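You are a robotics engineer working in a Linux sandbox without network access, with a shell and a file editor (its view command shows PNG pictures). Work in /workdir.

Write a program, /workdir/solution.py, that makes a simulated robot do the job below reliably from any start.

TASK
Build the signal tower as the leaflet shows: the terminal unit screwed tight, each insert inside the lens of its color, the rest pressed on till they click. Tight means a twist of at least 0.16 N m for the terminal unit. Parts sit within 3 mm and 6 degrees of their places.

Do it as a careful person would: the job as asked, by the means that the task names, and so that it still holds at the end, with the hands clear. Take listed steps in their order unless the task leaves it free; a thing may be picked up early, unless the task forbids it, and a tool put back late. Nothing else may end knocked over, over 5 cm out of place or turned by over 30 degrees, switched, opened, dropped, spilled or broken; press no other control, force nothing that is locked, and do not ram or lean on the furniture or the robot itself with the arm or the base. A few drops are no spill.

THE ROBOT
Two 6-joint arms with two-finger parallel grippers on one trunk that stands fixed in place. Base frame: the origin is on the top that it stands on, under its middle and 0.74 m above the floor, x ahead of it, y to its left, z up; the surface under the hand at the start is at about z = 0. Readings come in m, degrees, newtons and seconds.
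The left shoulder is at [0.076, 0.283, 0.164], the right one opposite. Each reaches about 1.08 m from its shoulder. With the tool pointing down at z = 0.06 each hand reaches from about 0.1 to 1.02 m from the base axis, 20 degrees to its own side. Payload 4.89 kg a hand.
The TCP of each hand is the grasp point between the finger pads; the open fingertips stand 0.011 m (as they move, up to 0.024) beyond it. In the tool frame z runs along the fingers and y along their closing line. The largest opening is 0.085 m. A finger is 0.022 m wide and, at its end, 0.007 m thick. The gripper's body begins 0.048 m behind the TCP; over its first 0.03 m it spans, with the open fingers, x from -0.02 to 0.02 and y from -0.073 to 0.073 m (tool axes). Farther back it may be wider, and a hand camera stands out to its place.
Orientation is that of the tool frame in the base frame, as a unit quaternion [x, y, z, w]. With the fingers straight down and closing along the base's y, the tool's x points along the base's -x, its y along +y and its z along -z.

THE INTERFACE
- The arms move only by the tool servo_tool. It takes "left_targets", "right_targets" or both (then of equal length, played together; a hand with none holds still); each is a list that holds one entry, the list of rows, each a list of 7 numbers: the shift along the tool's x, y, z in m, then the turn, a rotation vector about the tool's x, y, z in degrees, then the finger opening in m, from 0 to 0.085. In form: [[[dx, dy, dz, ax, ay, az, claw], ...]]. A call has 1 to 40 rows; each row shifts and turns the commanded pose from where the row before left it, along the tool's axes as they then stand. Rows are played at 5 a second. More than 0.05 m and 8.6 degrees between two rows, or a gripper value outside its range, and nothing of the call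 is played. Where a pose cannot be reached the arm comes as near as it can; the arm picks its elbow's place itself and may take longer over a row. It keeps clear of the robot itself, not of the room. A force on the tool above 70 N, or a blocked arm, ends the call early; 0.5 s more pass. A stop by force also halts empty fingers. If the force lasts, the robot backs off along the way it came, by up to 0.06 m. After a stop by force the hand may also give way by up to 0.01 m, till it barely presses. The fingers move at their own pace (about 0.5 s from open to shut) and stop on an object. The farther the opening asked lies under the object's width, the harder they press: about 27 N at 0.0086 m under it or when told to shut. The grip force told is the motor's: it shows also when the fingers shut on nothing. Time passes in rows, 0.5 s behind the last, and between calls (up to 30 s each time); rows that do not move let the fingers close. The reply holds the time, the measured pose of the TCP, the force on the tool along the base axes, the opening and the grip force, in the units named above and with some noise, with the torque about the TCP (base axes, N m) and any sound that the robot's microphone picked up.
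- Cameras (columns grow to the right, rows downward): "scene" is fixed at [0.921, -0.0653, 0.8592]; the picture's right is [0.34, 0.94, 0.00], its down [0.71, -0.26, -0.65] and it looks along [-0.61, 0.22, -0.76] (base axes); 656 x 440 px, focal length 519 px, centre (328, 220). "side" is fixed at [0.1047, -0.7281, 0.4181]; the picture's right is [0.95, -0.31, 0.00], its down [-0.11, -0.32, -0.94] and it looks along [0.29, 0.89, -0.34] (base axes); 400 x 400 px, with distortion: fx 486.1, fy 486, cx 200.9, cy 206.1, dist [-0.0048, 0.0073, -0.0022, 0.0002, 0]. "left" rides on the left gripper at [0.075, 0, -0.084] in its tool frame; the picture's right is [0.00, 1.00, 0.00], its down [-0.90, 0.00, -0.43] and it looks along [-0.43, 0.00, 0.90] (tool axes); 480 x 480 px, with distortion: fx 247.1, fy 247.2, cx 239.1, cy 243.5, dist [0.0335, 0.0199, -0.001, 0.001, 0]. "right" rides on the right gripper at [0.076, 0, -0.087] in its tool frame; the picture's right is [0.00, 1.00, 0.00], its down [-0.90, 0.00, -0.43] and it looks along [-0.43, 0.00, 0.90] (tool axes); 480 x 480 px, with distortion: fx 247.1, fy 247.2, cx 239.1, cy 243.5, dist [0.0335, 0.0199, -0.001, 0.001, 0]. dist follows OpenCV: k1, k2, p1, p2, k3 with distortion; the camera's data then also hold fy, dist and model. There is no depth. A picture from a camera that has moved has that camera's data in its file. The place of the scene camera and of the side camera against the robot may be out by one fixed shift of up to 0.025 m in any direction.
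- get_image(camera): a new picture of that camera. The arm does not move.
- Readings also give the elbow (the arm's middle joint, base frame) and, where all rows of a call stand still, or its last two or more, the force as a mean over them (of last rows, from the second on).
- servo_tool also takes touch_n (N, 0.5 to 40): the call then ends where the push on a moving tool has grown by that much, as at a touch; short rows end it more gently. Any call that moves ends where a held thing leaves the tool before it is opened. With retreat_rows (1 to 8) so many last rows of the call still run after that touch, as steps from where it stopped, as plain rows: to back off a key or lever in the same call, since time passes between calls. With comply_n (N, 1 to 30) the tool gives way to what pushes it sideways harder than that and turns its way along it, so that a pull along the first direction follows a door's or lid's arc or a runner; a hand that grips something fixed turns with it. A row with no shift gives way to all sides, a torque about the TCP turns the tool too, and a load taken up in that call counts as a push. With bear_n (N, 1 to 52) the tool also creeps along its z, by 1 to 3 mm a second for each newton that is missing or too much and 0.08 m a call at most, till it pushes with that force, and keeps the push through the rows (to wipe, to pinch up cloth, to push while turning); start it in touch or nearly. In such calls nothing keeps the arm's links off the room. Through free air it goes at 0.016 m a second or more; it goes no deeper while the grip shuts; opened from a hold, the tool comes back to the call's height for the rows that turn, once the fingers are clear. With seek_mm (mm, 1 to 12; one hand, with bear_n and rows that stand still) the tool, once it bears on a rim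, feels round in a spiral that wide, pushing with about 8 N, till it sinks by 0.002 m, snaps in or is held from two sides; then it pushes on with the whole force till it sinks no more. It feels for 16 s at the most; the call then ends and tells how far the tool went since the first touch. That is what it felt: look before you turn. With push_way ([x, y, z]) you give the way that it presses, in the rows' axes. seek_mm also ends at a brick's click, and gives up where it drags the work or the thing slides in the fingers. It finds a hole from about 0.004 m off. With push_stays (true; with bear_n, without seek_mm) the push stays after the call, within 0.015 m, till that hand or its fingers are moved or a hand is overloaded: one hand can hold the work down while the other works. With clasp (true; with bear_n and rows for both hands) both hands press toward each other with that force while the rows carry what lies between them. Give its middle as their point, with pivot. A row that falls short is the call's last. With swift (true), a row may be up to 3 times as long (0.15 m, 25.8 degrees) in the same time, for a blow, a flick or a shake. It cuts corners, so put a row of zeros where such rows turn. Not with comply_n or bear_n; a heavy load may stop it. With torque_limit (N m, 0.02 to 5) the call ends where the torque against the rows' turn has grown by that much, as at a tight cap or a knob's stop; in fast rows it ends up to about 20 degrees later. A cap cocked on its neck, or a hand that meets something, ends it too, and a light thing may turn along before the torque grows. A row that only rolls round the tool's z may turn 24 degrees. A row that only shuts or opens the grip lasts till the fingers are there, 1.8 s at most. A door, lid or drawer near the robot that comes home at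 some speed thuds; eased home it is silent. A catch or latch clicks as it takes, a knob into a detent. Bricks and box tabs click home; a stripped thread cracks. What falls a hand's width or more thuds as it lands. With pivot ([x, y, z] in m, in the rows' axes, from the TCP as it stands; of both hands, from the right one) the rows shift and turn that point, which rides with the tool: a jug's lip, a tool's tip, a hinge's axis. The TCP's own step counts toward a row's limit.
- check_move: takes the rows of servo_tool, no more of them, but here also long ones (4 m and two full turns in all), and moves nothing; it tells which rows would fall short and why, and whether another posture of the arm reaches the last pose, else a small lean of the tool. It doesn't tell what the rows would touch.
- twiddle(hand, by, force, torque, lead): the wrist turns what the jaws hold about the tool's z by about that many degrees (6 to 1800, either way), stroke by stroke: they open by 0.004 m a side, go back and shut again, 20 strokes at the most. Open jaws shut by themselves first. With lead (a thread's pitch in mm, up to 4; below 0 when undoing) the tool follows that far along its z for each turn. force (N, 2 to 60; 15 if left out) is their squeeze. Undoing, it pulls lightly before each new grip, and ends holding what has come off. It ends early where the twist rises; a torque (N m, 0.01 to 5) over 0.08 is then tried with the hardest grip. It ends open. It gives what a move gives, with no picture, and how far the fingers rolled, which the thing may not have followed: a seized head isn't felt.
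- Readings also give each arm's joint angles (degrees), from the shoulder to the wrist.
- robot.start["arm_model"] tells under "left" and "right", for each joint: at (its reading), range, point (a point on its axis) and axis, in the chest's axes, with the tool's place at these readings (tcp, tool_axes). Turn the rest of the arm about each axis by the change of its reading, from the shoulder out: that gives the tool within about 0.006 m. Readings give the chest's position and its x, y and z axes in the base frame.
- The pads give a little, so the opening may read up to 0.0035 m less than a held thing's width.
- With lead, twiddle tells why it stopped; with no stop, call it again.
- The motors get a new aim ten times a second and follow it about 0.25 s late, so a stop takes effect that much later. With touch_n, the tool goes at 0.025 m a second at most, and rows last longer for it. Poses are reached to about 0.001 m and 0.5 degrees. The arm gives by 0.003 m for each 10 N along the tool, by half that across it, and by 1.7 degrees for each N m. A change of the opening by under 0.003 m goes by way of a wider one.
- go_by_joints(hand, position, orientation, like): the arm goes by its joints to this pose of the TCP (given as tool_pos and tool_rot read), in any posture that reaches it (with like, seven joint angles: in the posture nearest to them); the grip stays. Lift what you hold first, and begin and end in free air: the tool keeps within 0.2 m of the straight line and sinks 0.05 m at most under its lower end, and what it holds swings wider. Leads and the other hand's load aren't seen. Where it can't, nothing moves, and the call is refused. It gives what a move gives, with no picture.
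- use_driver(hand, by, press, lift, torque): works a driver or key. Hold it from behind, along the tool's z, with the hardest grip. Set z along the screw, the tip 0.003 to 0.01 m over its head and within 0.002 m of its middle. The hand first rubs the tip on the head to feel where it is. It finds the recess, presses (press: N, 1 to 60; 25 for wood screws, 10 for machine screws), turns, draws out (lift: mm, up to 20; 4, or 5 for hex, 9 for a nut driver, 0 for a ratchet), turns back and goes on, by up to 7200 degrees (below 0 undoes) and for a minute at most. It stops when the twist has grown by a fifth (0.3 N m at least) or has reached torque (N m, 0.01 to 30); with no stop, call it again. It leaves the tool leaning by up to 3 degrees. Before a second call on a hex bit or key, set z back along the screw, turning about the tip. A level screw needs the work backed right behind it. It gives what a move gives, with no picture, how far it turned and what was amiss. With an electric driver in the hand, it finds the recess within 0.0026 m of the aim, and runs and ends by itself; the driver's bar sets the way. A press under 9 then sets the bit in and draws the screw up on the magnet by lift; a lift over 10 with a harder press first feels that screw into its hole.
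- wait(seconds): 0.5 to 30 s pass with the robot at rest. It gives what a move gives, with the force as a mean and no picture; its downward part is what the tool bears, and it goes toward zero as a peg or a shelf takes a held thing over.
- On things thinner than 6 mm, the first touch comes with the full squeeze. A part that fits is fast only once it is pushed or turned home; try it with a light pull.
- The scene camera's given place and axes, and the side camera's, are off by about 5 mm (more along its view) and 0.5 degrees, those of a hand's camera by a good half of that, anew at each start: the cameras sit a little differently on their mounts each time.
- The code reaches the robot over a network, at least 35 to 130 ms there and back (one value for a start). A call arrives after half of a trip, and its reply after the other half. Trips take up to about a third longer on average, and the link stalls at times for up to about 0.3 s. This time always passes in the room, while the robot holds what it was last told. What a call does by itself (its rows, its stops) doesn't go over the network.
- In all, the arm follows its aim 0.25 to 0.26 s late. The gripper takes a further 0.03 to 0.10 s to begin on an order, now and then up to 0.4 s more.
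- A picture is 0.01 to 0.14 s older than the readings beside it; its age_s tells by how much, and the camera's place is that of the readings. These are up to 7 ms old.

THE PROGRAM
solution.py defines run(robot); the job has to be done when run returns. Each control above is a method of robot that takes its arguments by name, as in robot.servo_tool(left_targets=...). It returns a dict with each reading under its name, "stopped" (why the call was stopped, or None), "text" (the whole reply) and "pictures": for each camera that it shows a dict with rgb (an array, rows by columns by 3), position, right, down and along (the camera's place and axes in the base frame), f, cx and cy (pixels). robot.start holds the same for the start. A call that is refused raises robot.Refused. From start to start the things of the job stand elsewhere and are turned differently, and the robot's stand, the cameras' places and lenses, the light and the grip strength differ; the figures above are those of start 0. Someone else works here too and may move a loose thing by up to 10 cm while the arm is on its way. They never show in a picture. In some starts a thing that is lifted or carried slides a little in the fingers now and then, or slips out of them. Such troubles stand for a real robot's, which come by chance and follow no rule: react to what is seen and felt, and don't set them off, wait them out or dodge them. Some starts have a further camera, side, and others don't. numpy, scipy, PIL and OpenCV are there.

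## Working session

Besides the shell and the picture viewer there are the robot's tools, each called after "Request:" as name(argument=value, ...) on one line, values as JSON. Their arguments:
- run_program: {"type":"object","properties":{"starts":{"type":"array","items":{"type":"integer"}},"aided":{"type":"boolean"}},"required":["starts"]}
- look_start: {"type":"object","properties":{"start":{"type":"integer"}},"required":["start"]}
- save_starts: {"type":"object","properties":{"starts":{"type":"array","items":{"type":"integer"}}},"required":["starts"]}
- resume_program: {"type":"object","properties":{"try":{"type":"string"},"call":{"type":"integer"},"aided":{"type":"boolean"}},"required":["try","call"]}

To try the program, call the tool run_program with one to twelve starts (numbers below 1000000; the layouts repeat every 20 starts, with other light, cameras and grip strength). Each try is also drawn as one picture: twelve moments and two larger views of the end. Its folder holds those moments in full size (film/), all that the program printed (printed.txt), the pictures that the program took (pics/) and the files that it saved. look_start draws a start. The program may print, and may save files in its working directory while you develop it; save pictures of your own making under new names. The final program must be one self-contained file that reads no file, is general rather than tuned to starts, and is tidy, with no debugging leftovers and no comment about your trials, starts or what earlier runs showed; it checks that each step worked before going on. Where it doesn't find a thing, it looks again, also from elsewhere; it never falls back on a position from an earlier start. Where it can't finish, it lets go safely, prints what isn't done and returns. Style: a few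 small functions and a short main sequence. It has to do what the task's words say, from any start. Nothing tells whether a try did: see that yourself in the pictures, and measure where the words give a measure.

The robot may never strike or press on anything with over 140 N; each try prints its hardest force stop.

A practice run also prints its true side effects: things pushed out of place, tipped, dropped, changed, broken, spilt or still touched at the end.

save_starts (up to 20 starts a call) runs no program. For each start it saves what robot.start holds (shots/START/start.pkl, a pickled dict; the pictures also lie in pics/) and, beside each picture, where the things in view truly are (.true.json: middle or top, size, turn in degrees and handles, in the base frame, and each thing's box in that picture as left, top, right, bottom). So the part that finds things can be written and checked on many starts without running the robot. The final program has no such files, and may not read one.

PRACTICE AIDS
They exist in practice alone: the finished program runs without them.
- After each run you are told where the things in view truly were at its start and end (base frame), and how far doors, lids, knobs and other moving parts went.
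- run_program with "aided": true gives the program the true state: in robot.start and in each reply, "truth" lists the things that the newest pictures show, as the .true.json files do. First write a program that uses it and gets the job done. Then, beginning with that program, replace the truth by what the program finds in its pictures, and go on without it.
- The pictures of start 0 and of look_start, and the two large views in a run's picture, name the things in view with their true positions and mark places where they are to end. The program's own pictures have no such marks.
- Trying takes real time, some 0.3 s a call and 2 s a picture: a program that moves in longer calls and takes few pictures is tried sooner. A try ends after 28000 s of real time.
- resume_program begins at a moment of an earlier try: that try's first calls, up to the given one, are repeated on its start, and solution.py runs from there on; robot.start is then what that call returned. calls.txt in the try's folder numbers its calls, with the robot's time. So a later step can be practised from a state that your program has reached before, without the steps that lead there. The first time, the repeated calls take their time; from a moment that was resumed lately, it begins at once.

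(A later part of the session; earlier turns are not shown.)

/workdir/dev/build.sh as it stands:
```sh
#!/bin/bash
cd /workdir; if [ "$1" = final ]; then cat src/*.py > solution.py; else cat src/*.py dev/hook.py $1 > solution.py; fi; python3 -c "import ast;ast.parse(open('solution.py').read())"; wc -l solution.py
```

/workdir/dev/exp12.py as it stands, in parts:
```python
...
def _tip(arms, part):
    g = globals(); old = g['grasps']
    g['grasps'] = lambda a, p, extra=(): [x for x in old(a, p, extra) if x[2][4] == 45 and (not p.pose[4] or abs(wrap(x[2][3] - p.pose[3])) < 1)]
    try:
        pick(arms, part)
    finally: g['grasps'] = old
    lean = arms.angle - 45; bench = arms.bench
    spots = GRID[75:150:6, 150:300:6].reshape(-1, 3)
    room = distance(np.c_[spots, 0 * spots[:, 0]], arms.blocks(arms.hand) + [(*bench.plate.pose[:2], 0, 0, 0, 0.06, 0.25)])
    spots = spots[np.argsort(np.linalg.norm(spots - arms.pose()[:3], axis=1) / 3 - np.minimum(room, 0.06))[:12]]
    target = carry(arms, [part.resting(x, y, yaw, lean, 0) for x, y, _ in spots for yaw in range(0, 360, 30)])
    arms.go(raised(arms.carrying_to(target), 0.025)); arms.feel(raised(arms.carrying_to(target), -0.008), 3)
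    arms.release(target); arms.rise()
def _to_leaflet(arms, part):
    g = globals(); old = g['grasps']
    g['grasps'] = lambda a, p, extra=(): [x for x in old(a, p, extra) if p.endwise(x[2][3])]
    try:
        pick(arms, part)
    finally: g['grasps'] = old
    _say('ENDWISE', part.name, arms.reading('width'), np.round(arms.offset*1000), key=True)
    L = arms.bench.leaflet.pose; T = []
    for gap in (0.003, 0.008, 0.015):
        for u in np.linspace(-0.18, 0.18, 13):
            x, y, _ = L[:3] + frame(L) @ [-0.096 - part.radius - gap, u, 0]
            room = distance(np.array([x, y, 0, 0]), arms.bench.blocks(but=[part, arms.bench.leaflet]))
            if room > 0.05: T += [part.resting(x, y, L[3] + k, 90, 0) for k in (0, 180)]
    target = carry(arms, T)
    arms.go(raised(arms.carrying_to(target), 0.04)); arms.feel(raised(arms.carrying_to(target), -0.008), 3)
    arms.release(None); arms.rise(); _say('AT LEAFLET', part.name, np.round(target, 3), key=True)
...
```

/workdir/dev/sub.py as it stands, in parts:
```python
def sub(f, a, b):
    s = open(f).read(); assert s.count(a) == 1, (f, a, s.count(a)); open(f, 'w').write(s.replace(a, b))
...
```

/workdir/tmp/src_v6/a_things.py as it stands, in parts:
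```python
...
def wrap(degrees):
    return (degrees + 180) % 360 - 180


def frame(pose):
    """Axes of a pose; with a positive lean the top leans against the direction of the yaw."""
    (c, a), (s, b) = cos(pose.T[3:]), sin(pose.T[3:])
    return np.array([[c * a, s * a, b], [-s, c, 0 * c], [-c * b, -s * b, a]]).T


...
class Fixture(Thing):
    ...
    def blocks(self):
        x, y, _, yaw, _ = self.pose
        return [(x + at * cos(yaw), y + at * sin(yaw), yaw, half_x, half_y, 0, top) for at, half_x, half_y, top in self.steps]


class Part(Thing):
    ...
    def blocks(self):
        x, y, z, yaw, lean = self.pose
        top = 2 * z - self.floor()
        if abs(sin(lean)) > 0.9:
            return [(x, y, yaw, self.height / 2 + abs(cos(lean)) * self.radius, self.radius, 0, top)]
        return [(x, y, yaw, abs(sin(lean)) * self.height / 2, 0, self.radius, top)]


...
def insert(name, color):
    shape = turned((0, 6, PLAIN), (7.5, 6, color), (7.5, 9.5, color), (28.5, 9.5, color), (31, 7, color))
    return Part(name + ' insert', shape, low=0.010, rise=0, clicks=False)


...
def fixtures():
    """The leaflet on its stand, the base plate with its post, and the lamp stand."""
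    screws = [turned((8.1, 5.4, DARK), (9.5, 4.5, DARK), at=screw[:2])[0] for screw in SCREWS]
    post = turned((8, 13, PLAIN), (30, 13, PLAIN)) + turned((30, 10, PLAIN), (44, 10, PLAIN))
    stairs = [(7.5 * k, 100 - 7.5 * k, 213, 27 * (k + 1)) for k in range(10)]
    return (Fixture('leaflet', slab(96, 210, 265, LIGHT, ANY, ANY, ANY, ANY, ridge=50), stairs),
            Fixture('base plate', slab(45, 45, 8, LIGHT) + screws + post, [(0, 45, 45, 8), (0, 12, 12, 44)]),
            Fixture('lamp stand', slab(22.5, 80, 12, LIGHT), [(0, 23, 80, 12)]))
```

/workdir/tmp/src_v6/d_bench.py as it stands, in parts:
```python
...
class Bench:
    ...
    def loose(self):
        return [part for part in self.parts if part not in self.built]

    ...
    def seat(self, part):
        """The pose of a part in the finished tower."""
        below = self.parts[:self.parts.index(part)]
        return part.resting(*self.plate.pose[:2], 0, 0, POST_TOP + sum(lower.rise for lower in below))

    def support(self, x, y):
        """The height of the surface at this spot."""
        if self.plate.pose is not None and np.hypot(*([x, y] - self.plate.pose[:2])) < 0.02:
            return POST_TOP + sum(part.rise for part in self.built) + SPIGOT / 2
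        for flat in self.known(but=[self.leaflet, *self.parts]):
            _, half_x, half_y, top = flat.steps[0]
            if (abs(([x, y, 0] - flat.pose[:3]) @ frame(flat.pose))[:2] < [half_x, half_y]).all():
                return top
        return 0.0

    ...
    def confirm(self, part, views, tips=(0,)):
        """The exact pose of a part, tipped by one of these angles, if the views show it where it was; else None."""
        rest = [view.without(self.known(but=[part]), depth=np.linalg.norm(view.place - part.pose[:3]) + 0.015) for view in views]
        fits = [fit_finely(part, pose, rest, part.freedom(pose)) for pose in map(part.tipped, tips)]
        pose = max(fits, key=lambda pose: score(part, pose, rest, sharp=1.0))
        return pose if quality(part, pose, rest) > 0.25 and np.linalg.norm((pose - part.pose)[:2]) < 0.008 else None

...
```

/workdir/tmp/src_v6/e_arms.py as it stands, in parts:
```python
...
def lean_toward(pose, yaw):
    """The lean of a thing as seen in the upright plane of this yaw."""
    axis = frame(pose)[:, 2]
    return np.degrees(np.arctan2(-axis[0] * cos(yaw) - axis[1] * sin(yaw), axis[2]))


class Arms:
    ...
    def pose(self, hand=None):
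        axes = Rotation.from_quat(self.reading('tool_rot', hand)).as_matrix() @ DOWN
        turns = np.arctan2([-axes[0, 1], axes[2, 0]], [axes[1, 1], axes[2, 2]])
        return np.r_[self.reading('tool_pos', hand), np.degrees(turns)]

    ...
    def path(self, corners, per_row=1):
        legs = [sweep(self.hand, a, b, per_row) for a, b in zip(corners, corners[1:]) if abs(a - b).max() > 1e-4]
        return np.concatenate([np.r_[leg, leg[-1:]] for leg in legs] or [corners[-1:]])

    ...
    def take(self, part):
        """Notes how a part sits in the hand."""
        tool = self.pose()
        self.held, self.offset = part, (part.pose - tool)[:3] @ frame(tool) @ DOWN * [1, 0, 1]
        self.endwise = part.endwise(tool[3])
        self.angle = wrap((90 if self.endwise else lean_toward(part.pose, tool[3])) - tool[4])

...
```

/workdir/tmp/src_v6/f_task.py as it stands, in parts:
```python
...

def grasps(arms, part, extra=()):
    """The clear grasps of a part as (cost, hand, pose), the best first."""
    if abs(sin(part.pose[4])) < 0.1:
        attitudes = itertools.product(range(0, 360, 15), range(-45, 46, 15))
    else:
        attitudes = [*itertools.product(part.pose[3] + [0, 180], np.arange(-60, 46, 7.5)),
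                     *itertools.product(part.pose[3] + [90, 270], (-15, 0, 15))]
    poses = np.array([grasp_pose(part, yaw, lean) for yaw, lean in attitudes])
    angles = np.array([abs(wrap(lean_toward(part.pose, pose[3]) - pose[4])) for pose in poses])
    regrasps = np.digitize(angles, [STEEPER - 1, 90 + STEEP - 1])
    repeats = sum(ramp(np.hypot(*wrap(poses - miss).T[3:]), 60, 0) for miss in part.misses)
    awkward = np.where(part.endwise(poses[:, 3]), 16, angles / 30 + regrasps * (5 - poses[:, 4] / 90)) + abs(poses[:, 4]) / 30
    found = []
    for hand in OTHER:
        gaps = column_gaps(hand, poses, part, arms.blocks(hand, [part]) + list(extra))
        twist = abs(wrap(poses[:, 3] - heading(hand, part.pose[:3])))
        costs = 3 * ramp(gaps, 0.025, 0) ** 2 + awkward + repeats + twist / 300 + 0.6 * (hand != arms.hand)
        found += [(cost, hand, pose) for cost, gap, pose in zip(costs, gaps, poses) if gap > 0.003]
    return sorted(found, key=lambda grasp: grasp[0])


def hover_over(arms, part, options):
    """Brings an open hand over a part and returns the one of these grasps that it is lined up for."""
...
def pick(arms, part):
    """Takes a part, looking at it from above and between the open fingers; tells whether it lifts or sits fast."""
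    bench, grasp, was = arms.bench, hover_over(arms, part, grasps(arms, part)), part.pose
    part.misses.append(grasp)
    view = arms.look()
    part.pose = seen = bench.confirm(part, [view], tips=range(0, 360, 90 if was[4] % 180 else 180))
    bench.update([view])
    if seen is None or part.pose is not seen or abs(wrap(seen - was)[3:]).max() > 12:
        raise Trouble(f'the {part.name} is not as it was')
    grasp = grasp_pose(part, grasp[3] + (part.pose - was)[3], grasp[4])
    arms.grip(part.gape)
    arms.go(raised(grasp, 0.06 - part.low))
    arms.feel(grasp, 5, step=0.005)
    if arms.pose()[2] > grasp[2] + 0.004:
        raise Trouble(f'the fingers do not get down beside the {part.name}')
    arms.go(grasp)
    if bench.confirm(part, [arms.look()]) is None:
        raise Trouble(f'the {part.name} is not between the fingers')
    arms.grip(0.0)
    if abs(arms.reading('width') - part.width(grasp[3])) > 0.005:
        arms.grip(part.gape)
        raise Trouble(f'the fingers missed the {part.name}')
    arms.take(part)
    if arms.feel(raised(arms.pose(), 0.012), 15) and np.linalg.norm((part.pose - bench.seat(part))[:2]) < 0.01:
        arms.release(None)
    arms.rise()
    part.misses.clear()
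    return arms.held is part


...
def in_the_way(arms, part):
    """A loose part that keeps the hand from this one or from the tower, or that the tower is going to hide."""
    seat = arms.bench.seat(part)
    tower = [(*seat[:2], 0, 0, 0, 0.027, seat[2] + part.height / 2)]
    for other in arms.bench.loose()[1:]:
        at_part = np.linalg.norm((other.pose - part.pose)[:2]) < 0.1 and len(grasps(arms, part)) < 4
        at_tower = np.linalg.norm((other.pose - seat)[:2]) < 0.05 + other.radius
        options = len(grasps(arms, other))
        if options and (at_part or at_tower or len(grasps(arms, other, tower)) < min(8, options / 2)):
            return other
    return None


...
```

Request:
run_program(starts=[4,6,11,14,17,9], aided=true)

```text
start 4: the program ran to its end; ended at 912 s after 490 calls; force stops 0; side effects: none; picture: runs/033_start4/film.png
truly, at the start (base frame, m): led insert middle [0.236, 0.052, 0.016], turned -176.0 degrees; led insert middle [0.431, 0.243, 0.016], turned 96.0 degrees; led insert middle [0.253, 0.226, 0.016], turned 95.0 degrees; terminal unit middle [0.35, 0.072, 0.022], turned -14.0 degrees; lens module middle [0.3, -0.3, 0.026], turned -170.0 degrees; lens module middle [0.187, -0.099, 0.026], turned 38.0 degrees; lens module middle [0.366, -0.185, 0.026], turned 2.0 degrees; buzzer middle [0.15, 0.144, 0.019], turned -89.0 degrees; top cap middle [0.466, -0.225, 0.01], turned 113.0 degrees; leaflet middle [0.584, 0.199, 0.133], turned -86.0 degrees; lamp stand middle [0.38, 0.24, 0.006], turned -90.0 degrees
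truly, at the end (base frame, m): led insert middle [0.309, -0.05, 0.082], turned 169.0 degrees; led insert middle [0.31, -0.05, 0.126], turned -63.0 degrees; led insert middle [0.31, -0.049, 0.17], turned 65.0 degrees; terminal unit middle [0.31, -0.05, 0.052], turned -27.0 degrees; lens module middle [0.31, -0.05, 0.092], turned 169.0 degrees; lens module middle [0.31, -0.05, 0.136], turned 53.0 degrees; lens module middle [0.31, -0.05, 0.18], turned 1.0 degrees; buzzer middle [0.31, -0.05, 0.217], turned -89.0 degrees; top cap middle [0.31, -0.05, 0.238], turned 113.0 degrees; leaflet middle [0.584, 0.199, 0.133], turned -86.0 degrees; lamp stand middle [0.38, 0.24, 0.006], turned -90.0 degrees
[ 88 t=162] TIPPED terminal unit
[ 99 t=178] ENDWISE terminal unit 0.0425 [-0.  0. 15.]
[105 t=190] AT LEAFLET terminal unit [ 0.459  0.006  0.026  4.104 90.   ]
[105 t=190] SEARCH  right
[131 t=232] TIPPED green lens
[142 t=248] ENDWISE green lens 0.0503 [ 1.  0. 15.]
[148 t=260] AT LEAFLET green lens [ 0.451  0.126  0.026  4.104 90.   ]
[148 t=260] SEARCH  right
[174 t=303] TIPPED amber insert
[185 t=319] ENDWISE amber insert 0.0308 [ 0.  0. 16.]
[191 t=330] AT LEAFLET amber insert [ 0.461  0.217  0.01   4.104 90.   ]
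[191 t=330] START [('led insert', 90), ('terminal unit', 90), ('lens module', 90)]
[191 t=330] SEARCH  right
[276 t=550] SETDOWN green lens right
[282 t=561] SEARCH  right
[327 t=636] SETDOWN amber insert right
[333 t=648] SEARCH  right
[487 t=908] >>> built
[490 t=912] cpu 119.1

start 6: the program ran to its end; ended at 977 s after 548 calls; force stops 0; side effects: none; picture: runs/033_start6/film.png
truly, at the start (base frame, m): led insert middle [0.088, 0.197, 0.016], turned 100.0 degrees; led insert middle [0.195, 0.13, 0.016], turned -62.0 degrees; led insert middle [0.366, 0.07, 0.016], turned -111.0 degrees; terminal unit middle [0.269, -0.051, 0.022], turned -93.0 degrees; lens module middle [0.168, -0.016, 0.026], turned 72.0 degrees; lens module middle [0.347, -0.2, 0.026], turned 43.0 degrees; lens module middle [0.427, -0.033, 0.026], turned 166.0 degrees; buzzer middle [0.253, 0.263, 0.019], turned 109.0 degrees; top cap middle [0.167, -0.111, 0.01], turned 71.0 degrees; leaflet middle [0.571, 0.334, 0.133], turned -74.0 degrees; lamp stand middle [0.33, 0.34, 0.006], turned -90.0 degrees
truly, at the end (base frame, m): led insert middle [0.26, 0.05, 0.082], turned 70.0 degrees; led insert middle [0.26, 0.05, 0.126], turned 19.0 degrees; led insert middle [0.26, 0.05, 0.17], turned -125.0 degrees; terminal unit middle [0.26, 0.05, 0.052], turned -103.0 degrees; lens module middle [0.26, 0.05, 0.092], turned 72.0 degrees; lens module middle [0.26, 0.05, 0.136], turned 57.0 degrees; lens module middle [0.26, 0.05, 0.18], turned 142.0 degrees; buzzer middle [0.26, 0.05, 0.217], turned -130.0 degrees; top cap middle [0.26, 0.05, 0.238], turned 71.0 degrees
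[ 74 t=130] tip failed the buzzer is not as it was
[ 75 t=132] SEARCH  right
[ 98 t=166] TIPPED buzzer
[101 t=169] tip failed the buzzer is not as it was
[113 t=189] ENDWISE buzzer 0.0372 [-0.  0. 16.]
[119 t=203] AT LEAFLET buzzer [ 0.478  0.184  0.026 15.836 90.   ]
[119 t=203] SEARCH  right
[145 t=240] TIPPED red lens
[156 t=255] ENDWISE red lens 0.0505 [ 0. -0. 14.]
[162 t=267] AT LEAFLET red lens [ 0.446  0.299  0.026 15.836 90.   ]
[162 t=267] SEARCH  right
[176 t=285] tip failed the amber insert is not between the fingers
[194 t=310] TIPPED amber insert
[205 t=325] ENDWISE amber insert 0.0305 [ 0. -0. 17.]
[211 t=338] AT LEAFLET amber insert [ 0.437  0.391  0.01  15.836 90.   ]
[211 t=338] START [('led insert', 90), ('lens module', 90), ('buzzer', 90)]
[211 t=338] SEARCH  right
[229 t=365] >>> the terminal unit is not as it was; trying again
[233 t=373] >>> the terminal unit is not as it was; trying again
[316 t=578] >>> the amber insert is not as it was; trying again
[328 t=606] SETDOWN amber insert right
[334 t=617] SEARCH  right
[427 t=777] SETDOWN red lens left
[433 t=788] SEARCH  left
[478 t=855] SETDOWN buzzer left
[484 t=866] SEARCH  left
[545 t=973] >>> built
[548 t=977] cpu 131.2

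start 11: the program ran to its end; ended at 951 s after 517 calls; force stops 0; side effects: none; picture: runs/033_start11/film.png
truly, at the start (base frame, m): led insert middle [0.382, -0.04, 0.016], turned -87.0 degrees; led insert middle [0.403, 0.213, 0.016], turned -25.0 degrees; led insert middle [0.366, 0.045, 0.016], turned -165.0 degrees; terminal unit middle [0.307, 0.112, 0.022], turned 178.0 degrees; lens module middle [0.334, -0.11, 0.026], turned -150.0 degrees; lens module middle [0.264, -0.436, 0.026], turned 179.0 degrees; lens module middle [0.262, -0.304, 0.026], turned -73.0 degrees; buzzer middle [0.235, 0.317, 0.019], turned -145.0 degrees; top cap middle [0.531, -0.199, 0.01], turned 114.0 degrees; leaflet middle [0.595, 0.191, 0.133], turned -92.0 degrees; lamp stand middle [0.33, 0.29, 0.006], turned -90.0 degrees
truly, at the end (base frame, m): led insert middle [0.26, 0.0, 0.082], turned 78.0 degrees; led insert middle [0.26, 0.0, 0.126], turned -56.0 degrees; led insert middle [0.26, 0.0, 0.17], turned -165.0 degrees; terminal unit middle [0.26, 0.0, 0.052], turned -178.0 degrees; lens module middle [0.26, 0.0, 0.092], turned -148.0 degrees; lens module middle [0.26, 0.0, 0.136], turned -90.0 degrees; lens module middle [0.26, 0.0, 0.18], turned -55.0 degrees; buzzer middle [0.26, 0.0, 0.217], turned 11.0 degrees; top cap middle [0.26, 0.0, 0.238], turned 144.0 degrees
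[ 88 t=154] TIPPED buzzer
[ 99 t=173] ENDWISE buzzer 0.0364 [ 0. -0. 16.]
[105 t=187] AT LEAFLET buzzer [ 0.454  0.109  0.026 -1.421 90.   ]
[105 t=187] SEARCH  right
[131 t=229] TIPPED red lens
[142 t=244] ENDWISE red lens 0.0504 [ 0.  0. 14.]
[148 t=256] AT LEAFLET red lens [ 0.452  0.019  0.026 -1.421 90.   ]
[148 t=256] SEARCH  right
[165 t=278] tip failed the green insert is not between the fingers
[174 t=292] tip failed the green insert is not between the fingers
[192 t=319] TIPPED green insert
[203 t=335] ENDWISE green insert 0.0311 [ 0.  0. 19.]
[209 t=348] AT LEAFLET green insert [ 0.473  0.199  0.01  -1.421 90.   ]
[209 t=348] START [('led insert', 90), ('lens module', 90), ('buzzer', 90)]
[209 t=348] SEARCH  right
[270 t=531] SETDOWN green insert right
[276 t=542] SEARCH  right
[449 t=841] SETDOWN buzzer right
[455 t=854] SEARCH  right
[514 t=947] >>> built
[517 t=951] cpu 116.4

start 14: the program ran to its end; ended at 774 s after 385 calls; force stops 0; side effects: none; picture: runs/033_start14/film.png
truly, at the start (base frame, m): led insert middle [0.212, -0.027, 0.016], turned 50.0 degrees; led insert middle [0.32, 0.212, 0.016], turned 94.0 degrees; led insert middle [0.482, 0.264, 0.016], turned -19.0 degrees; terminal unit middle [0.397, 0.154, 0.022], turned 145.0 degrees; lens module middle [0.276, -0.361, 0.026], turned 49.0 degrees; lens module middle [0.406, -0.089, 0.026], turned 175.0 degrees; lens module middle [0.399, -0.32, 0.026], turned 36.0 degrees; buzzer middle [0.227, 0.154, 0.019], turned -79.0 degrees; top cap middle [0.241, -0.242, 0.01], turned -116.0 degrees; leaflet middle [0.645, 0.233, 0.133], turned -86.0 degrees; lamp stand middle [0.38, 0.34, 0.006], turned -90.0 degrees
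truly, at the end (base frame, m): led insert middle [0.31, 0.049, 0.082], turned 55.0 degrees; led insert middle [0.521, 0.4, 0.01], turned -176.0 degrees; led insert middle [0.482, 0.264, 0.016], turned -19.0 degrees; terminal unit middle [0.31, 0.05, 0.052], turned -163.0 degrees; lens module middle [0.31, 0.05, 0.092], turned -83.0 degrees; lens module middle [0.406, -0.089, 0.026], turned 175.0 degrees; lens module middle [0.399, -0.32, 0.026], turned 36.0 degrees; buzzer middle [0.412, 0.199, 0.027], turned 0.0 degrees; top cap middle [0.241, -0.242, 0.01], turned -116.0 degrees
[ 89 t=165] TIPPED buzzer
[ 92 t=169] tip failed the buzzer is not as it was
[107 t=205] ENDWISE buzzer 0.0368 [-1.  0. 16.]
[113 t=218] AT LEAFLET buzzer [ 0.492  0.399  0.026  3.816 90.   ]
[113 t=218] SEARCH  left
[139 t=260] TIPPED amber insert
[150 t=275] ENDWISE amber insert 0.0312 [-0. -0. 16.]
[156 t=283] AT LEAFLET amber insert [ 0.509  0.4    0.01   3.816 90.   ]
[156 t=283] SEARCH  left
[182 t=327] TIPPED green lens
[185 t=331] tip failed the green lens is not as it was
[197 t=350] ENDWISE green lens 0.0504 [ 0. -0. 14.]
[203 t=362] AT LEAFLET green lens [ 0.516  0.04   0.026  3.816 90.   ]
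[203 t=362] START [('led insert', 90), ('lens module', 90), ('buzzer', 91)]
[203 t=362] SEARCH  left
[241 t=445] >>> the terminal unit is not as it was; trying again
[245 t=453] >>> the terminal unit is not as it was; trying again
[312 t=642] SETDOWN green lens right
[318 t=652] SEARCH  right
[363 t=720] SETDOWN buzzer right
[369 t=731] >>> no hand gets at the amber insert; trying again
[370 t=734] >>> no hand gets at the amber insert; trying again
[371 t=738] >>> no hand gets at the amber insert; trying again
[372 t=740] >>> no hand gets at the amber insert; trying again
[373 t=743] >>> no hand gets at the amber insert; trying again
[374 t=745] >>> no hand gets at the amber insert; trying again
[375 t=748] >>> no hand gets at the amber insert; trying again
[376 t=751] >>> no hand gets at the amber insert; trying again
[377 t=753] >>> no hand gets at the amber insert; trying again
[378 t=756] >>> no hand gets at the amber insert; trying again
[379 t=759] >>> no hand gets at the amber insert; trying again
[380 t=761] >>> no hand gets at the amber insert; trying again
[381 t=764] >>> no hand gets at the amber insert; trying again
[382 t=766] >>> no hand gets at the amber insert; trying again
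[382 t=766] >>> the amber insert could not be fitted
[385 t=774] cpu 150.5

start 17: the program ran to its end; ended at 917 s after 530 calls; force stops 0; side effects: none; picture: runs/033_start17/film.png
truly, at the start (base frame, m): led insert middle [0.317, 0.262, 0.016], turned 77.0 degrees; led insert middle [0.228, 0.255, 0.016], turned -42.0 degrees; led insert middle [0.476, 0.147, 0.016], turned -68.0 degrees; terminal unit middle [0.473, 0.292, 0.022], turned -175.0 degrees; lens module middle [0.267, -0.166, 0.026], turned -28.0 degrees; lens module middle [0.441, -0.081, 0.026], turned 68.0 degrees; lens module middle [0.156, -0.008, 0.026], turned -93.0 degrees; buzzer middle [0.408, 0.041, 0.019], turned 58.0 degrees; top cap middle [0.509, -0.213, 0.01], turned -81.0 degrees; leaflet middle [0.652, 0.291, 0.133], turned -94.0 degrees; lamp stand middle [0.38, 0.34, 0.006], turned -90.0 degrees
truly, at the end (base frame, m): led insert middle [0.543, 0.446, 0.009], turned 174.0 degrees; led insert middle [0.228, 0.255, 0.016], turned -42.0 degrees; led insert middle [0.476, 0.147, 0.016], turned -68.0 degrees; terminal unit middle [0.31, 0.05, 0.052], turned -124.0 degrees; lens module middle [0.267, -0.166, 0.026], turned -28.0 degrees; lens module middle [0.441, -0.081, 0.026], turned 68.0 degrees; lens module middle [0.485, 0.369, 0.026], turned 142.0 degrees; buzzer middle [0.408, 0.041, 0.019], turned 58.0 degrees; top cap middle [0.509, -0.213, 0.01], turned -81.0 degrees; lamp stand middle [0.38, 0.34, 0.006], turned -90.0 degrees; leaflet middle [0.652, 0.291, 0.133], turned -94.0 degrees
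[ 88 t=150] TIPPED terminal unit
[ 99 t=164] ENDWISE terminal unit 0.0429 [-1.  0. 15.]
[105 t=174] AT LEAFLET terminal unit [ 0.514  0.237  0.026 -3.482 90.   ]
[105 t=174] SEARCH  right
[128 t=207] TIPPED red lens
[131 t=210] tip failed the red lens is not as it was
[146 t=243] ENDWISE red lens 0.0511 [-0. -0. 15.]
[152 t=257] AT LEAFLET red lens [ 0.521  0.357  0.026 -3.482 90.   ]
[152 t=257] SEARCH  left
[178 t=296] TIPPED green insert
[189 t=311] ENDWISE green insert 0.0312 [-0. -0. 16.]
[195 t=324] AT LEAFLET green insert [ 0.543  0.446  0.01  -3.482 90.   ]
[195 t=324] START [('led insert', 90), ('terminal unit', 90), ('lens module', 90)]
[195 t=324] SEARCH  left
[219 t=367] >>> the terminal unit is not as it was; trying again
[231 t=385] SETDOWN terminal unit left
[237 t=396] SEARCH  left
[249 t=416] >>> the terminal unit is not as it was; trying again
[290 t=569] SETDOWN red lens left
[307 t=594] SETDOWN red lens left
[324 t=618] SETDOWN red lens left
[341 t=641] SETDOWN red lens left
[350 t=654] >>> the red lens is not as it was; trying again
[368 t=680] SETDOWN red lens left
[385 t=709] SETDOWN red lens left
[402 t=733] SETDOWN red lens left
[419 t=757] SETDOWN red lens left
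[436 t=781] SETDOWN red lens left
[453 t=806] SETDOWN red lens left
[470 t=830] SETDOWN red lens left
[487 t=855] SETDOWN red lens left
[504 t=879] SETDOWN red lens left
[521 t=903] SETDOWN red lens left
[527 t=913] >>> the green insert could not be fitted
[530 t=917] cpu 157.2

start 9: the program ran to its end; ended at 995 s after 556 calls; force stops 0; side effects: none; picture: runs/033_start9/film.png
truly, at the start (base frame, m): led insert middle [0.307, 0.036, 0.01], turned 10.0 degrees; led insert middle [0.381, 0.2, 0.016], turned 155.0 degrees; led insert middle [0.45, 0.083, 0.016], turned 90.0 degrees; terminal unit middle [0.241, -0.109, 0.022], turned -51.0 degrees; lens module middle [0.299, 0.221, 0.026], turned 6.0 degrees; lens module middle [0.381, -0.065, 0.026], turned -77.0 degrees; lens module middle [0.501, -0.095, 0.026], turned -21.0 degrees; buzzer middle [0.511, 0.139, 0.019], turned 101.0 degrees; top cap middle [0.369, -0.24, 0.01], turned 157.0 degrees; leaflet middle [0.565, 0.412, 0.133], turned -89.0 degrees; lamp stand middle [0.33, 0.39, 0.006], turned -90.0 degrees
truly, at the end (base frame, m): led insert middle [0.26, 0.1, 0.082], turned 59.0 degrees; led insert middle [0.261, 0.1, 0.126], turned 147.0 degrees; led insert middle [0.26, 0.1, 0.17], turned 105.0 degrees; terminal unit middle [0.26, 0.1, 0.052], turned -4.0 degrees; lens module middle [0.26, 0.1, 0.092], turned -126.0 degrees; lens module middle [0.26, 0.1, 0.136], turned -46.0 degrees; lens module middle [0.26, 0.1, 0.18], turned 9.0 degrees; buzzer middle [0.26, 0.1, 0.217], turned 75.0 degrees; top cap middle [0.26, 0.1, 0.238], turned -159.0 degrees
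[ 88 t=150] TIPPED amber insert
[ 99 t=165] ENDWISE amber insert 0.0314 [-0.  0. 17.]
[105 t=175] AT LEAFLET amber insert [ 0.448  0.231  0.01   1.341 90.   ]
[105 t=175] SEARCH  right
[120 t=193] tip failed the fingers do not get down beside the green lens
[124 t=199] tip failed the green lens is not as it was
[142 t=226] TIPPED green lens
[153 t=241] ENDWISE green lens 0.0509 [-1.  0. 15.]
[159 t=252] AT LEAFLET green lens [ 0.429  0.321  0.026  1.341 90.   ]
[159 t=252] SEARCH  right
[179 t=286] TIPPED buzzer
[182 t=290] tip failed the buzzer is not as it was
[194 t=310] ENDWISE buzzer 0.0365 [-1. -0. 15.]
[194 t=310] tip failed no way is clear for the buzzer
[195 t=312] SETDOWN buzzer right
[201 t=324] SEARCH  right
[218 t=357] ENDWISE buzzer 0.0367 [-1. -0. 15.]
[218 t=357] tip failed no way is clear for the buzzer
[219 t=358] SETDOWN buzzer right
[225 t=370] START [('led insert', 90), ('led insert', 90), ('lens module', 90), ('buzzer', 90)]
[225 t=370] SEARCH  right
[308 t=600] SETDOWN green lens right
[314 t=614] SEARCH  right
[359 t=680] SETDOWN amber insert right
[365 t=692] SEARCH  right
[382 t=714] SETDOWN amber insert right
[497 t=895] SETDOWN buzzer right
[553 t=990] >>> built
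[556 t=995] cpu 122.1
```

```bash
cd /workdir; cat dev/sub.py; cat > tmp/e1.py <<'EOF'
import sys; sys.path.insert(0,'dev')
from sub import *
sub(F, '''def grasps(arms, part, extra=()):
    """The clear grasps of a part as (cost, hand, pose), the best first."""''', '''def grasps(arms, part, but=(), extra=(), room=0.003):
    """The grasps of a part that leave this room, as (cost, hand, pose), the best first."""''')
sub(F, "*itertools.product(part.pose[3] + [90, 270], (-15, 0, 15))]", "*itertools.product(part.pose[3] + [90, 270], range(-45, 46, 15))]")
sub(F, "arms.blocks(hand, [part]) + list(extra))", "arms.blocks(hand, [part, *but]) + list(extra))")
sub(F, "zip(costs, gaps, poses) if gap > 0.003]", "zip(costs, gaps, poses) if gap > room]")
sub(F, '''    bench, grasp, was = arms.bench, hover_over(arms, part, grasps(arms, part)), part.pose
''', '''    bench, was = arms.bench, part.pose
    grasp = hover_over(arms, part, grasps(arms, part) or grasps(arms, part, room=-0.006))
''')
sub(F, '''    seat = arms.bench.seat(part)
    tower = [(*seat[:2], 0, 0, 0, 0.027, seat[2] + part.height / 2)]
    for other in arms.bench.loose()[1:]:
        at_part = np.linalg.norm((other.pose - part.pose)[:2]) < 0.1 and len(grasps(arms, part)) < 4
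        at_tower = np.linalg.norm((other.pose - seat)[:2]) < 0.05 + other.radius
        options = len(grasps(arms, other))
        if options and (at_part or at_tower or len(grasps(arms, other, tower)) < min(8, options / 2)):
            return other
''', '''    seat, others = arms.bench.seat(part), arms.bench.loose()[1:]
    tower = [(*seat[:2], 0, 0, 0, 0.027, seat[2] + part.height / 2)]
    crowded = len(grasps(arms, part)) < min(4, len(grasps(arms, part, but=others)) / 2)
    for gap, other in sorted(((np.linalg.norm((other.pose - part.pose)[:2]), other) for other in others), key=lambda pair: pair[0]):
        at_tower = np.linalg.norm((other.pose - seat)[:2]) < 0.05 + other.radius
        options = len(grasps(arms, other))
        if options and ((crowded and gap < 0.1) or at_tower or len(grasps(arms, other, extra=tower)) < min(8, options / 2)):
            return other
''')
sub(E, "self.angle = wrap((90 if self.endwise else lean_toward(part.pose, tool[3])) - tool[4])", "self.angle = 90 if self.endwise else wrap(lean_toward(part.pose, tool[3]) - tool[4])")
sub(A, "stairs = [(7.5 * k, 100 - 7.5 * k, 213, 27 * (k + 1)) for k in range(10)]", "stairs = [(0.275 * low, 100 - 0.275 * low, 213, top) for low, top in itertools.pairwise([0, 6, 14, *range(27, 271, 27)])]")
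EOF
python3 tmp/e1.py; python3 --version; sed -i 's/lambda a, p, extra=(): \[x for x in old(a, p, extra)/lambda a, p, **k: [x for x in old(a, p, **k)/' dev/exp12.py dev/exp7.py; grep -n "lambda a, p" dev/exp12.py | cut -c1-120
```

```text
def sub(f, a, b):
    s = open(f).read(); assert s.count(a) == 1, (f, a, s.count(a)); open(f, 'w').write(s.replace(a, b))
A, B, C, D, E, F = ['/workdir/src/' + n + '.py' for n in ('a_things', 'b_vision', 'c_body', 'd_bench', 'e_arms', 'f_task')]
Python 3.13.15
4:    g['grasps'] = lambda a, p, **k: [x for x in old(a, p, **k) if x[2][4] == 45 and (not p.pose[4] or abs(wrap(x[2][3]
17:    g['grasps'] = lambda a, p, **k: [x for x in old(a, p, **k) if p.endwise(x[2][3])]
```

```bash
cd /workdir; cat > tmp/e2.py <<'EOF'
import sys; sys.path.insert(0,'dev')
from sub import *
sub(A, "    stairs = [(0.275 * low, 100 - 0.275 * low, 213, top) for low, top in itertools.pairwise([0, 6, 14, *range(27, 271, 27)])]",
"""    heights = [0, 6, 14, *range(27, 271, 27)]
    stairs = [(0.275 * low, 100 - 0.275 * low, 213, top) for low, top in zip(heights, heights[1:])]""")
sub(F, '''    for gap, other in sorted(((np.linalg.norm((other.pose - part.pose)[:2]), other) for other in others), key=lambda pair: pair[0]):
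        at_tower = np.linalg.norm((other.pose - seat)[:2]) < 0.05 + other.radius
        options = len(grasps(arms, other))
        if options and ((crowded and gap < 0.1) or at_tower or len(grasps(arms, other, extra=tower)) < min(8, options / 2)):
''', '''    for other in sorted(others, key=lambda other: apart(other.pose, part.pose)):
        at_part = crowded and apart(other.pose, part.pose) < 0.1
        at_tower = apart(other.pose, seat) < 0.05 + other.radius
        options = len(grasps(arms, other))
        if options and (at_part or at_tower or len(grasps(arms, other, extra=tower)) < min(8, options / 2)):
''')
sub(A, '''def frame(pose):''', '''def apart(a, b):
    """The level distance between two places."""
    return np.hypot(a[0] - b[0], a[1] - b[1])


def frame(pose):''')
sub(F, "np.linalg.norm((part.pose - bench.seat(part))[:2]) < 0.01", "apart(part.pose, bench.seat(part)) < 0.01")
sub(D, "np.hypot(*([x, y] - self.plate.pose[:2])) < 0.02", "apart((x, y), self.plate.pose) < 0.02")
sub(D, "np.linalg.norm((pose - part.pose)[:2]) < 0.008", "apart(pose, part.pose) < 0.008")
EOF
python3 tmp/e2.py; sed -i 's/for gap in (0.003, 0.008, 0.015):/for gap in (-0.002, 0.003, 0.008):/; s/    target = carry(arms, T)/    target = carry(arms, [t for t in T if True])/' dev/exp12.py; dev/build.sh dev/exp12.py
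```

```text
1281 solution.py
```

Request:
run_program(starts=[14,17,34,37], aided=true)

```text
start 14: the program crashed; ended at 286 s after 173 calls; force stops 0; side effects: none; picture: runs/034_start14/film.png
truly, at the start (base frame, m): led insert middle [0.212, -0.027, 0.016], turned 50.0 degrees; led insert middle [0.32, 0.212, 0.016], turned 94.0 degrees; led insert middle [0.482, 0.264, 0.016], turned -19.0 degrees; terminal unit middle [0.397, 0.154, 0.022], turned 145.0 degrees; lens module middle [0.276, -0.361, 0.026], turned 49.0 degrees; lens module middle [0.406, -0.089, 0.026], turned 175.0 degrees; lens module middle [0.399, -0.32, 0.026], turned 36.0 degrees; buzzer middle [0.227, 0.154, 0.019], turned -79.0 degrees; top cap middle [0.241, -0.242, 0.01], turned -116.0 degrees; leaflet middle [0.645, 0.233, 0.133], turned -86.0 degrees; lamp stand middle [0.38, 0.34, 0.006], turned -90.0 degrees
truly, at the end (base frame, m): led insert middle [0.212, -0.027, 0.016], turned 50.0 degrees; led insert middle [0.32, 0.212, 0.016], turned 94.0 degrees; led insert middle [0.482, 0.264, 0.016], turned -19.0 degrees; terminal unit middle [0.397, 0.154, 0.022], turned 145.0 degrees; lens module middle [0.276, -0.361, 0.026], turned 49.0 degrees; lens module middle [0.406, -0.089, 0.026], turned 175.0 degrees; lens module middle [0.52, 0.071, 0.027], turned 4.0 degrees; buzzer middle [0.112, 0.056, 0.027], turned -120.0 degrees; top cap middle [0.241, -0.242, 0.01], turned -116.0 degrees; lamp stand middle [0.38, 0.34, 0.006], turned -90.0 degrees; leaflet middle [0.645, 0.233, 0.133], turned -86.0 degrees
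0.52   0.072  0.026  3.335 90.   ]
[134 t=228] SEARCH  right
[160 t=270] TIPPED buzzer
[171 t=284] tip failed the buzzer slipped out of the fingers
[173 t=286] cpu 57.5
Traceback (most recent call last):
  File "solution.py", line 1273, in _experiment
    _to_leaflet(arms, part); break
    ~~~~~~~~~~~^^^^^^^^^^^^
  File "solution.py", line 1253, in _to_leaflet
    pick(arms, part)
    ~~~~^^^^^^^^^^^^
  File "solution.py", line 935, in pick
    arms.rise()
    ~~~~~~~~~^^
  File "solution.py", line 670, in rise
    self.go(raised(pose, np.clip(0.34 - pose[2], 0, HOVER)))
    ~~~~~~~^^^^^^^^^^^^^^^^^^^^^^^^^^^^^^^^^^^^^^^^^^^^^^^^^
  File "solution.py", line 654, in go
    self.follow(self.straight(goal, step))
    ~~~~~~~~~~~^^^^^^^^^^^^^^^^^^^^^^^^^^^
  File "solution.py", line 641, in follow
    stopped = self.play(self.rows(poses[first:first + 40]))
  File "solution.py", line 637, in play
    return self.note(self.robot.servo_tool(**{self.hand + '_targets': [rows]}, **options))
           ~~~~~~~~~^^^^^^^^^^^^^^^^^^^^^^^^^^^^^^^^^^^^^^^^^^^^^^^^^^^^^^^^^^^^^^^^^^^^^^
  File "solution.py", line 619, in note
    raise Trouble(f'the {part.name} slipped out of the fingers')
<run_path>.Trouble: the buzzer slipped out of the fingers

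During handling of the above exception, another exception occurred:

Traceback (most recent call last):
  File "solution.py", line 1229, in run
    try: (globals().get('_experiment') or _run)(_Spy(robot))
         ~~~~~~~~~~~~~~~~~~~~~~~~~~~~~~~~~~~~~~^^^^^^^^^^^^^
  File "solution.py", line 1275, in _experiment
    _say('tip failed', t, key=True); let_go(arms)
                                     ~~~~~~^^^^^^
  File "solution.py", line 975, in let_go
    arms.rise()
    ~~~~~~~~~^^
  File "solution.py", line 670, in rise
    self.go(raised(pose, np.clip(0.34 - pose[2], 0, HOVER)))
    ~~~~~~~^^^^^^^^^^^^^^^^^^^^^^^^^^^^^^^^^^^^^^^^^^^^^^^^^
  File "solution.py", line 654, in go
    self.follow(self.straight(goal, step))
    ~~~~~~~~~~~^^^^^^^^^^^^^^^^^^^^^^^^^^^
  File "solution.py", line 643, in follow
    raise Trouble(f'the {self.hand} arm was stopped: {stopped}')
<run_path>.Trouble: the right arm was stopped: stopped in row 1 (right hand): the held thing left the tool; the commanded pose is now the measured one

start 17: the program ran to its end; ended at 895 s after 525 calls; force stops 0; side effects: none; picture: runs/034_start17/film.png
truly, at the start (base frame, m): led insert middle [0.317, 0.262, 0.016], turned 77.0 degrees; led insert middle [0.228, 0.255, 0.016], turned -42.0 degrees; led insert middle [0.476, 0.147, 0.016], turned -68.0 degrees; terminal unit middle [0.473, 0.292, 0.022], turned -175.0 degrees; lens module middle [0.267, -0.166, 0.026], turned -28.0 degrees; lens module middle [0.441, -0.081, 0.026], turned 68.0 degrees; lens module middle [0.156, -0.008, 0.026], turned -93.0 degrees; buzzer middle [0.408, 0.041, 0.019], turned 58.0 degrees; top cap middle [0.509, -0.213, 0.01], turned -81.0 degrees; leaflet middle [0.652, 0.291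, 0.133], turned -94.0 degrees; lamp stand middle [0.38, 0.34, 0.006], turned -90.0 degrees
truly, at the end (base frame, m): led insert middle [0.31, 0.05, 0.082], turned 62.0 degrees; led insert middle [0.31, 0.05, 0.126], turned -57.0 degrees; led insert middle [0.31, 0.051, 0.17], turned -89.0 degrees; terminal unit middle [0.31, 0.05, 0.052], turned -138.0 degrees; lens module middle [0.31, 0.05, 0.092], turned -12.0 degrees; lens module middle [0.31, 0.05, 0.136], turned 82.0 degrees; lens module middle [0.31, 0.05, 0.18], turned 25.0 degrees; buzzer middle [0.31, 0.05, 0.217], turned 73.0 degrees; top cap middle [0.31, 0.05, 0.238], turned -35.0 degrees
[ 88 t=148] TIPPED red lens
[ 91 t=152] tip failed the red lens is not as it was
[103 t=171] ENDWISE red lens 0.0506 [ 0. -0. 14.]
[109 t=186] AT LEAFLET red lens [ 0.519  0.208  0.026 -3.66  90.   ]
[109 t=186] SEARCH  right
[135 t=225] TIPPED terminal unit
[146 t=240] ENDWISE terminal unit 0.0431 [ 0. -0. 15.]
[152 t=251] AT LEAFLET terminal unit [ 0.527  0.327  0.026 -3.66  90.   ]
[152 t=251] SEARCH  right
[172 t=277] TIPPED red insert
[183 t=292] ENDWISE red insert 0.0315 [-0. -0. 16.]
[189 t=302] AT LEAFLET red insert [ 0.53   0.117  0.01  -3.66  90.   ]
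[189 t=302] START [('led insert', 90), ('terminal unit', 90), ('lens module', 90)]
[189 t=302] SEARCH  right
[209 t=338] SETDOWN terminal unit right
[215 t=349] SEARCH  right
[280 t=527] >>> the green lens is not as it was; trying again
[367 t=656] SETDOWN red insert right
[373 t=668] SEARCH  right
[417 t=733] SETDOWN red lens right
[423 t=746] SEARCH  right
[507 t=872] STACK top cap seen [-2.4 -3.1] q 0.95 (0.1,0.1,238|0) [0, 0, 0, 0, 0, 0]
[522 t=891] >>> built
[525 t=895] cpu 113.7

start 34: the program ran to its end; ended at 970 s after 536 calls; force stops 0; side effects: none; picture: runs/034_start34/film.png
truly, at the start (base frame, m): led insert middle [0.212, -0.027, 0.016], turned 50.0 degrees; led insert middle [0.32, 0.212, 0.016], turned 94.0 degrees; led insert middle [0.482, 0.264, 0.016], turned -19.0 degrees; terminal unit middle [0.397, 0.154, 0.022], turned 145.0 degrees; lens module middle [0.276, -0.361, 0.026], turned 49.0 degrees; lens module middle [0.406, -0.089, 0.026], turned 175.0 degrees; lens module middle [0.399, -0.32, 0.026], turned 36.0 degrees; buzzer middle [0.227, 0.154, 0.019], turned -79.0 degrees; top cap middle [0.241, -0.242, 0.01], turned -116.0 degrees; leaflet middle [0.645, 0.233, 0.133], turned -86.0 degrees
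truly, at the end (base frame, m): led insert middle [0.31, 0.05, 0.082], turned 65.0 degrees; led insert middle [0.31, 0.05, 0.126], turned -43.0 degrees; led insert middle [0.31, 0.049, 0.17], turned -50.0 degrees; terminal unit middle [0.31, 0.05, 0.052], turned 162.0 degrees; lens module middle [0.31, 0.05, 0.092], turned 79.0 degrees; lens module middle [0.31, 0.05, 0.136], turned 175.0 degrees; lens module middle [0.31, 0.05, 0.18], turned -48.0 degrees; buzzer middle [0.31, 0.05, 0.217], turned -51.0 degrees; top cap middle [0.31, 0.05, 0.238], turned -85.0 degrees; lamp stand middle [0.38, 0.34, 0.006], turned -90.0 degrees; leaflet middle [0.647, 0.233, 0.133], turned -86.0 degrees
[ 88 t=157] TIPPED amber insert
[ 99 t=171] ENDWISE amber insert 0.0312 [ 0.  0. 16.]
[105 t=183] AT LEAFLET amber insert [ 0.535  0.197  0.01   3.748 90.   ]
[105 t=183] SEARCH  right
[131 t=226] TIPPED red lens
[142 t=242] ENDWISE red lens 0.0507 [-0.  0. 14.]
[148 t=254] AT LEAFLET red lens [ 0.528  0.046  0.026  3.748 90.   ]
[148 t=254] SEARCH  right
[174 t=298] TIPPED buzzer
[177 t=302] tip failed the buzzer is not as it was
[178 t=305] SEARCH  right
[201 t=352] ENDWISE buzzer 0.0369 [ 0. -0. 15.]
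[207 t=365] AT LEAFLET buzzer [ 0.504  0.405  0.026  3.748 90.   ]
[207 t=365] START [('led insert', 90), ('lens module', 90), ('buzzer', 90)]
[207 t=365] SEARCH  left
[317 t=623] SETDOWN amber insert left
[323 t=633] SEARCH  left
[417 t=782] SETDOWN red lens left
[423 t=792] SEARCH  left
[468 t=863] SETDOWN buzzer left
[474 t=874] SEARCH  left
[533 t=966] >>> built
[536 t=970] cpu 124.0

start 37: the program ran to its end; ended at 1074 s after 581 calls; force stops 0; side effects: none; picture: runs/034_start37/film.png
truly, at the start (base frame, m): led insert middle [0.317, 0.262, 0.016], turned 77.0 degrees; led insert middle [0.228, 0.255, 0.016], turned -42.0 degrees; led insert middle [0.476, 0.147, 0.016], turned -68.0 degrees; terminal unit middle [0.473, 0.292, 0.022], turned -175.0 degrees; lens module middle [0.267, -0.166, 0.026], turned -28.0 degrees; lens module middle [0.441, -0.081, 0.026], turned 68.0 degrees; lens module middle [0.156, -0.008, 0.026], turned -93.0 degrees; buzzer middle [0.408, 0.041, 0.019], turned 58.0 degrees; top cap middle [0.509, -0.213, 0.01], turned -81.0 degrees; leaflet middle [0.652, 0.291, 0.133], turned -94.0 degrees; lamp stand middle [0.38, 0.34, 0.006], turned -90.0 degrees
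truly, at the end (base frame, m): led insert middle [0.31, 0.05, 0.082], turned 47.0 degrees; led insert middle [0.31, 0.05, 0.126], turned -56.0 degrees; led insert middle [0.31, 0.05, 0.17], turned -22.0 degrees; terminal unit middle [0.31, 0.05, 0.052], turned 158.0 degrees; lens module middle [0.31, 0.05, 0.092], turned -12.0 degrees; lens module middle [0.31, 0.05, 0.136], turned 103.0 degrees; lens module middle [0.31, 0.05, 0.18], turned -78.0 degrees; buzzer middle [0.31, 0.05, 0.217], turned 142.0 degrees; top cap middle [0.31, 0.05, 0.238], turned -81.0 degrees; lamp stand middle [0.38, 0.34, 0.006], turned -90.0 degrees; leaflet middle [0.652, 0.291, 0.133], turned -94.0 degrees
[ 88 t=153] TIPPED red insert
[ 91 t=157] tip failed the red insert is not as it was
[103 t=176] ENDWISE red insert 0.0307 [-1. -0. 17.]
[109 t=191] AT LEAFLET red insert [ 0.532  0.145  0.01  -3.319 90.   ]
[109 t=191] SEARCH  right
[135 t=228] TIPPED buzzer
[138 t=232] tip failed the buzzer is not as it was
[150 t=252] ENDWISE buzzer 0.0372 [-0.  0. 16.]
[156 t=264] AT LEAFLET buzzer [ 0.53   0.235  0.026 -3.319 90.   ]
[156 t=264] SEARCH  right
[197 t=347] tip failed not found: buzzer
[198 t=364] SEARCH  left
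[224 t=405] TIPPED amber lens
[235 t=420] ENDWISE amber lens 0.0508 [ 1.  0. 15.]
[241 t=434] AT LEAFLET amber lens [ 0.529  0.386  0.026 -3.319 90.   ]
[241 t=434] START [('led insert', 90), ('lens module', 90), ('buzzer', 90)]
[241 t=434] SEARCH  left
[383 t=771] SETDOWN amber lens left
[389 t=782] SEARCH  left
[434 t=846] SETDOWN red insert left
[440 t=856] SEARCH  left
[501 t=951] >>> the buzzer is not as it was; trying again
[513 t=966] SETDOWN buzzer left
[519 t=977] SEARCH  left
[578 t=1070] >>> built
[581 t=1074] cpu 156.6
```

```bash
cd /workdir; dev/build.sh final; grep -n "truth\|open(" solution.py | head
```

```text
1136 solution.py
```

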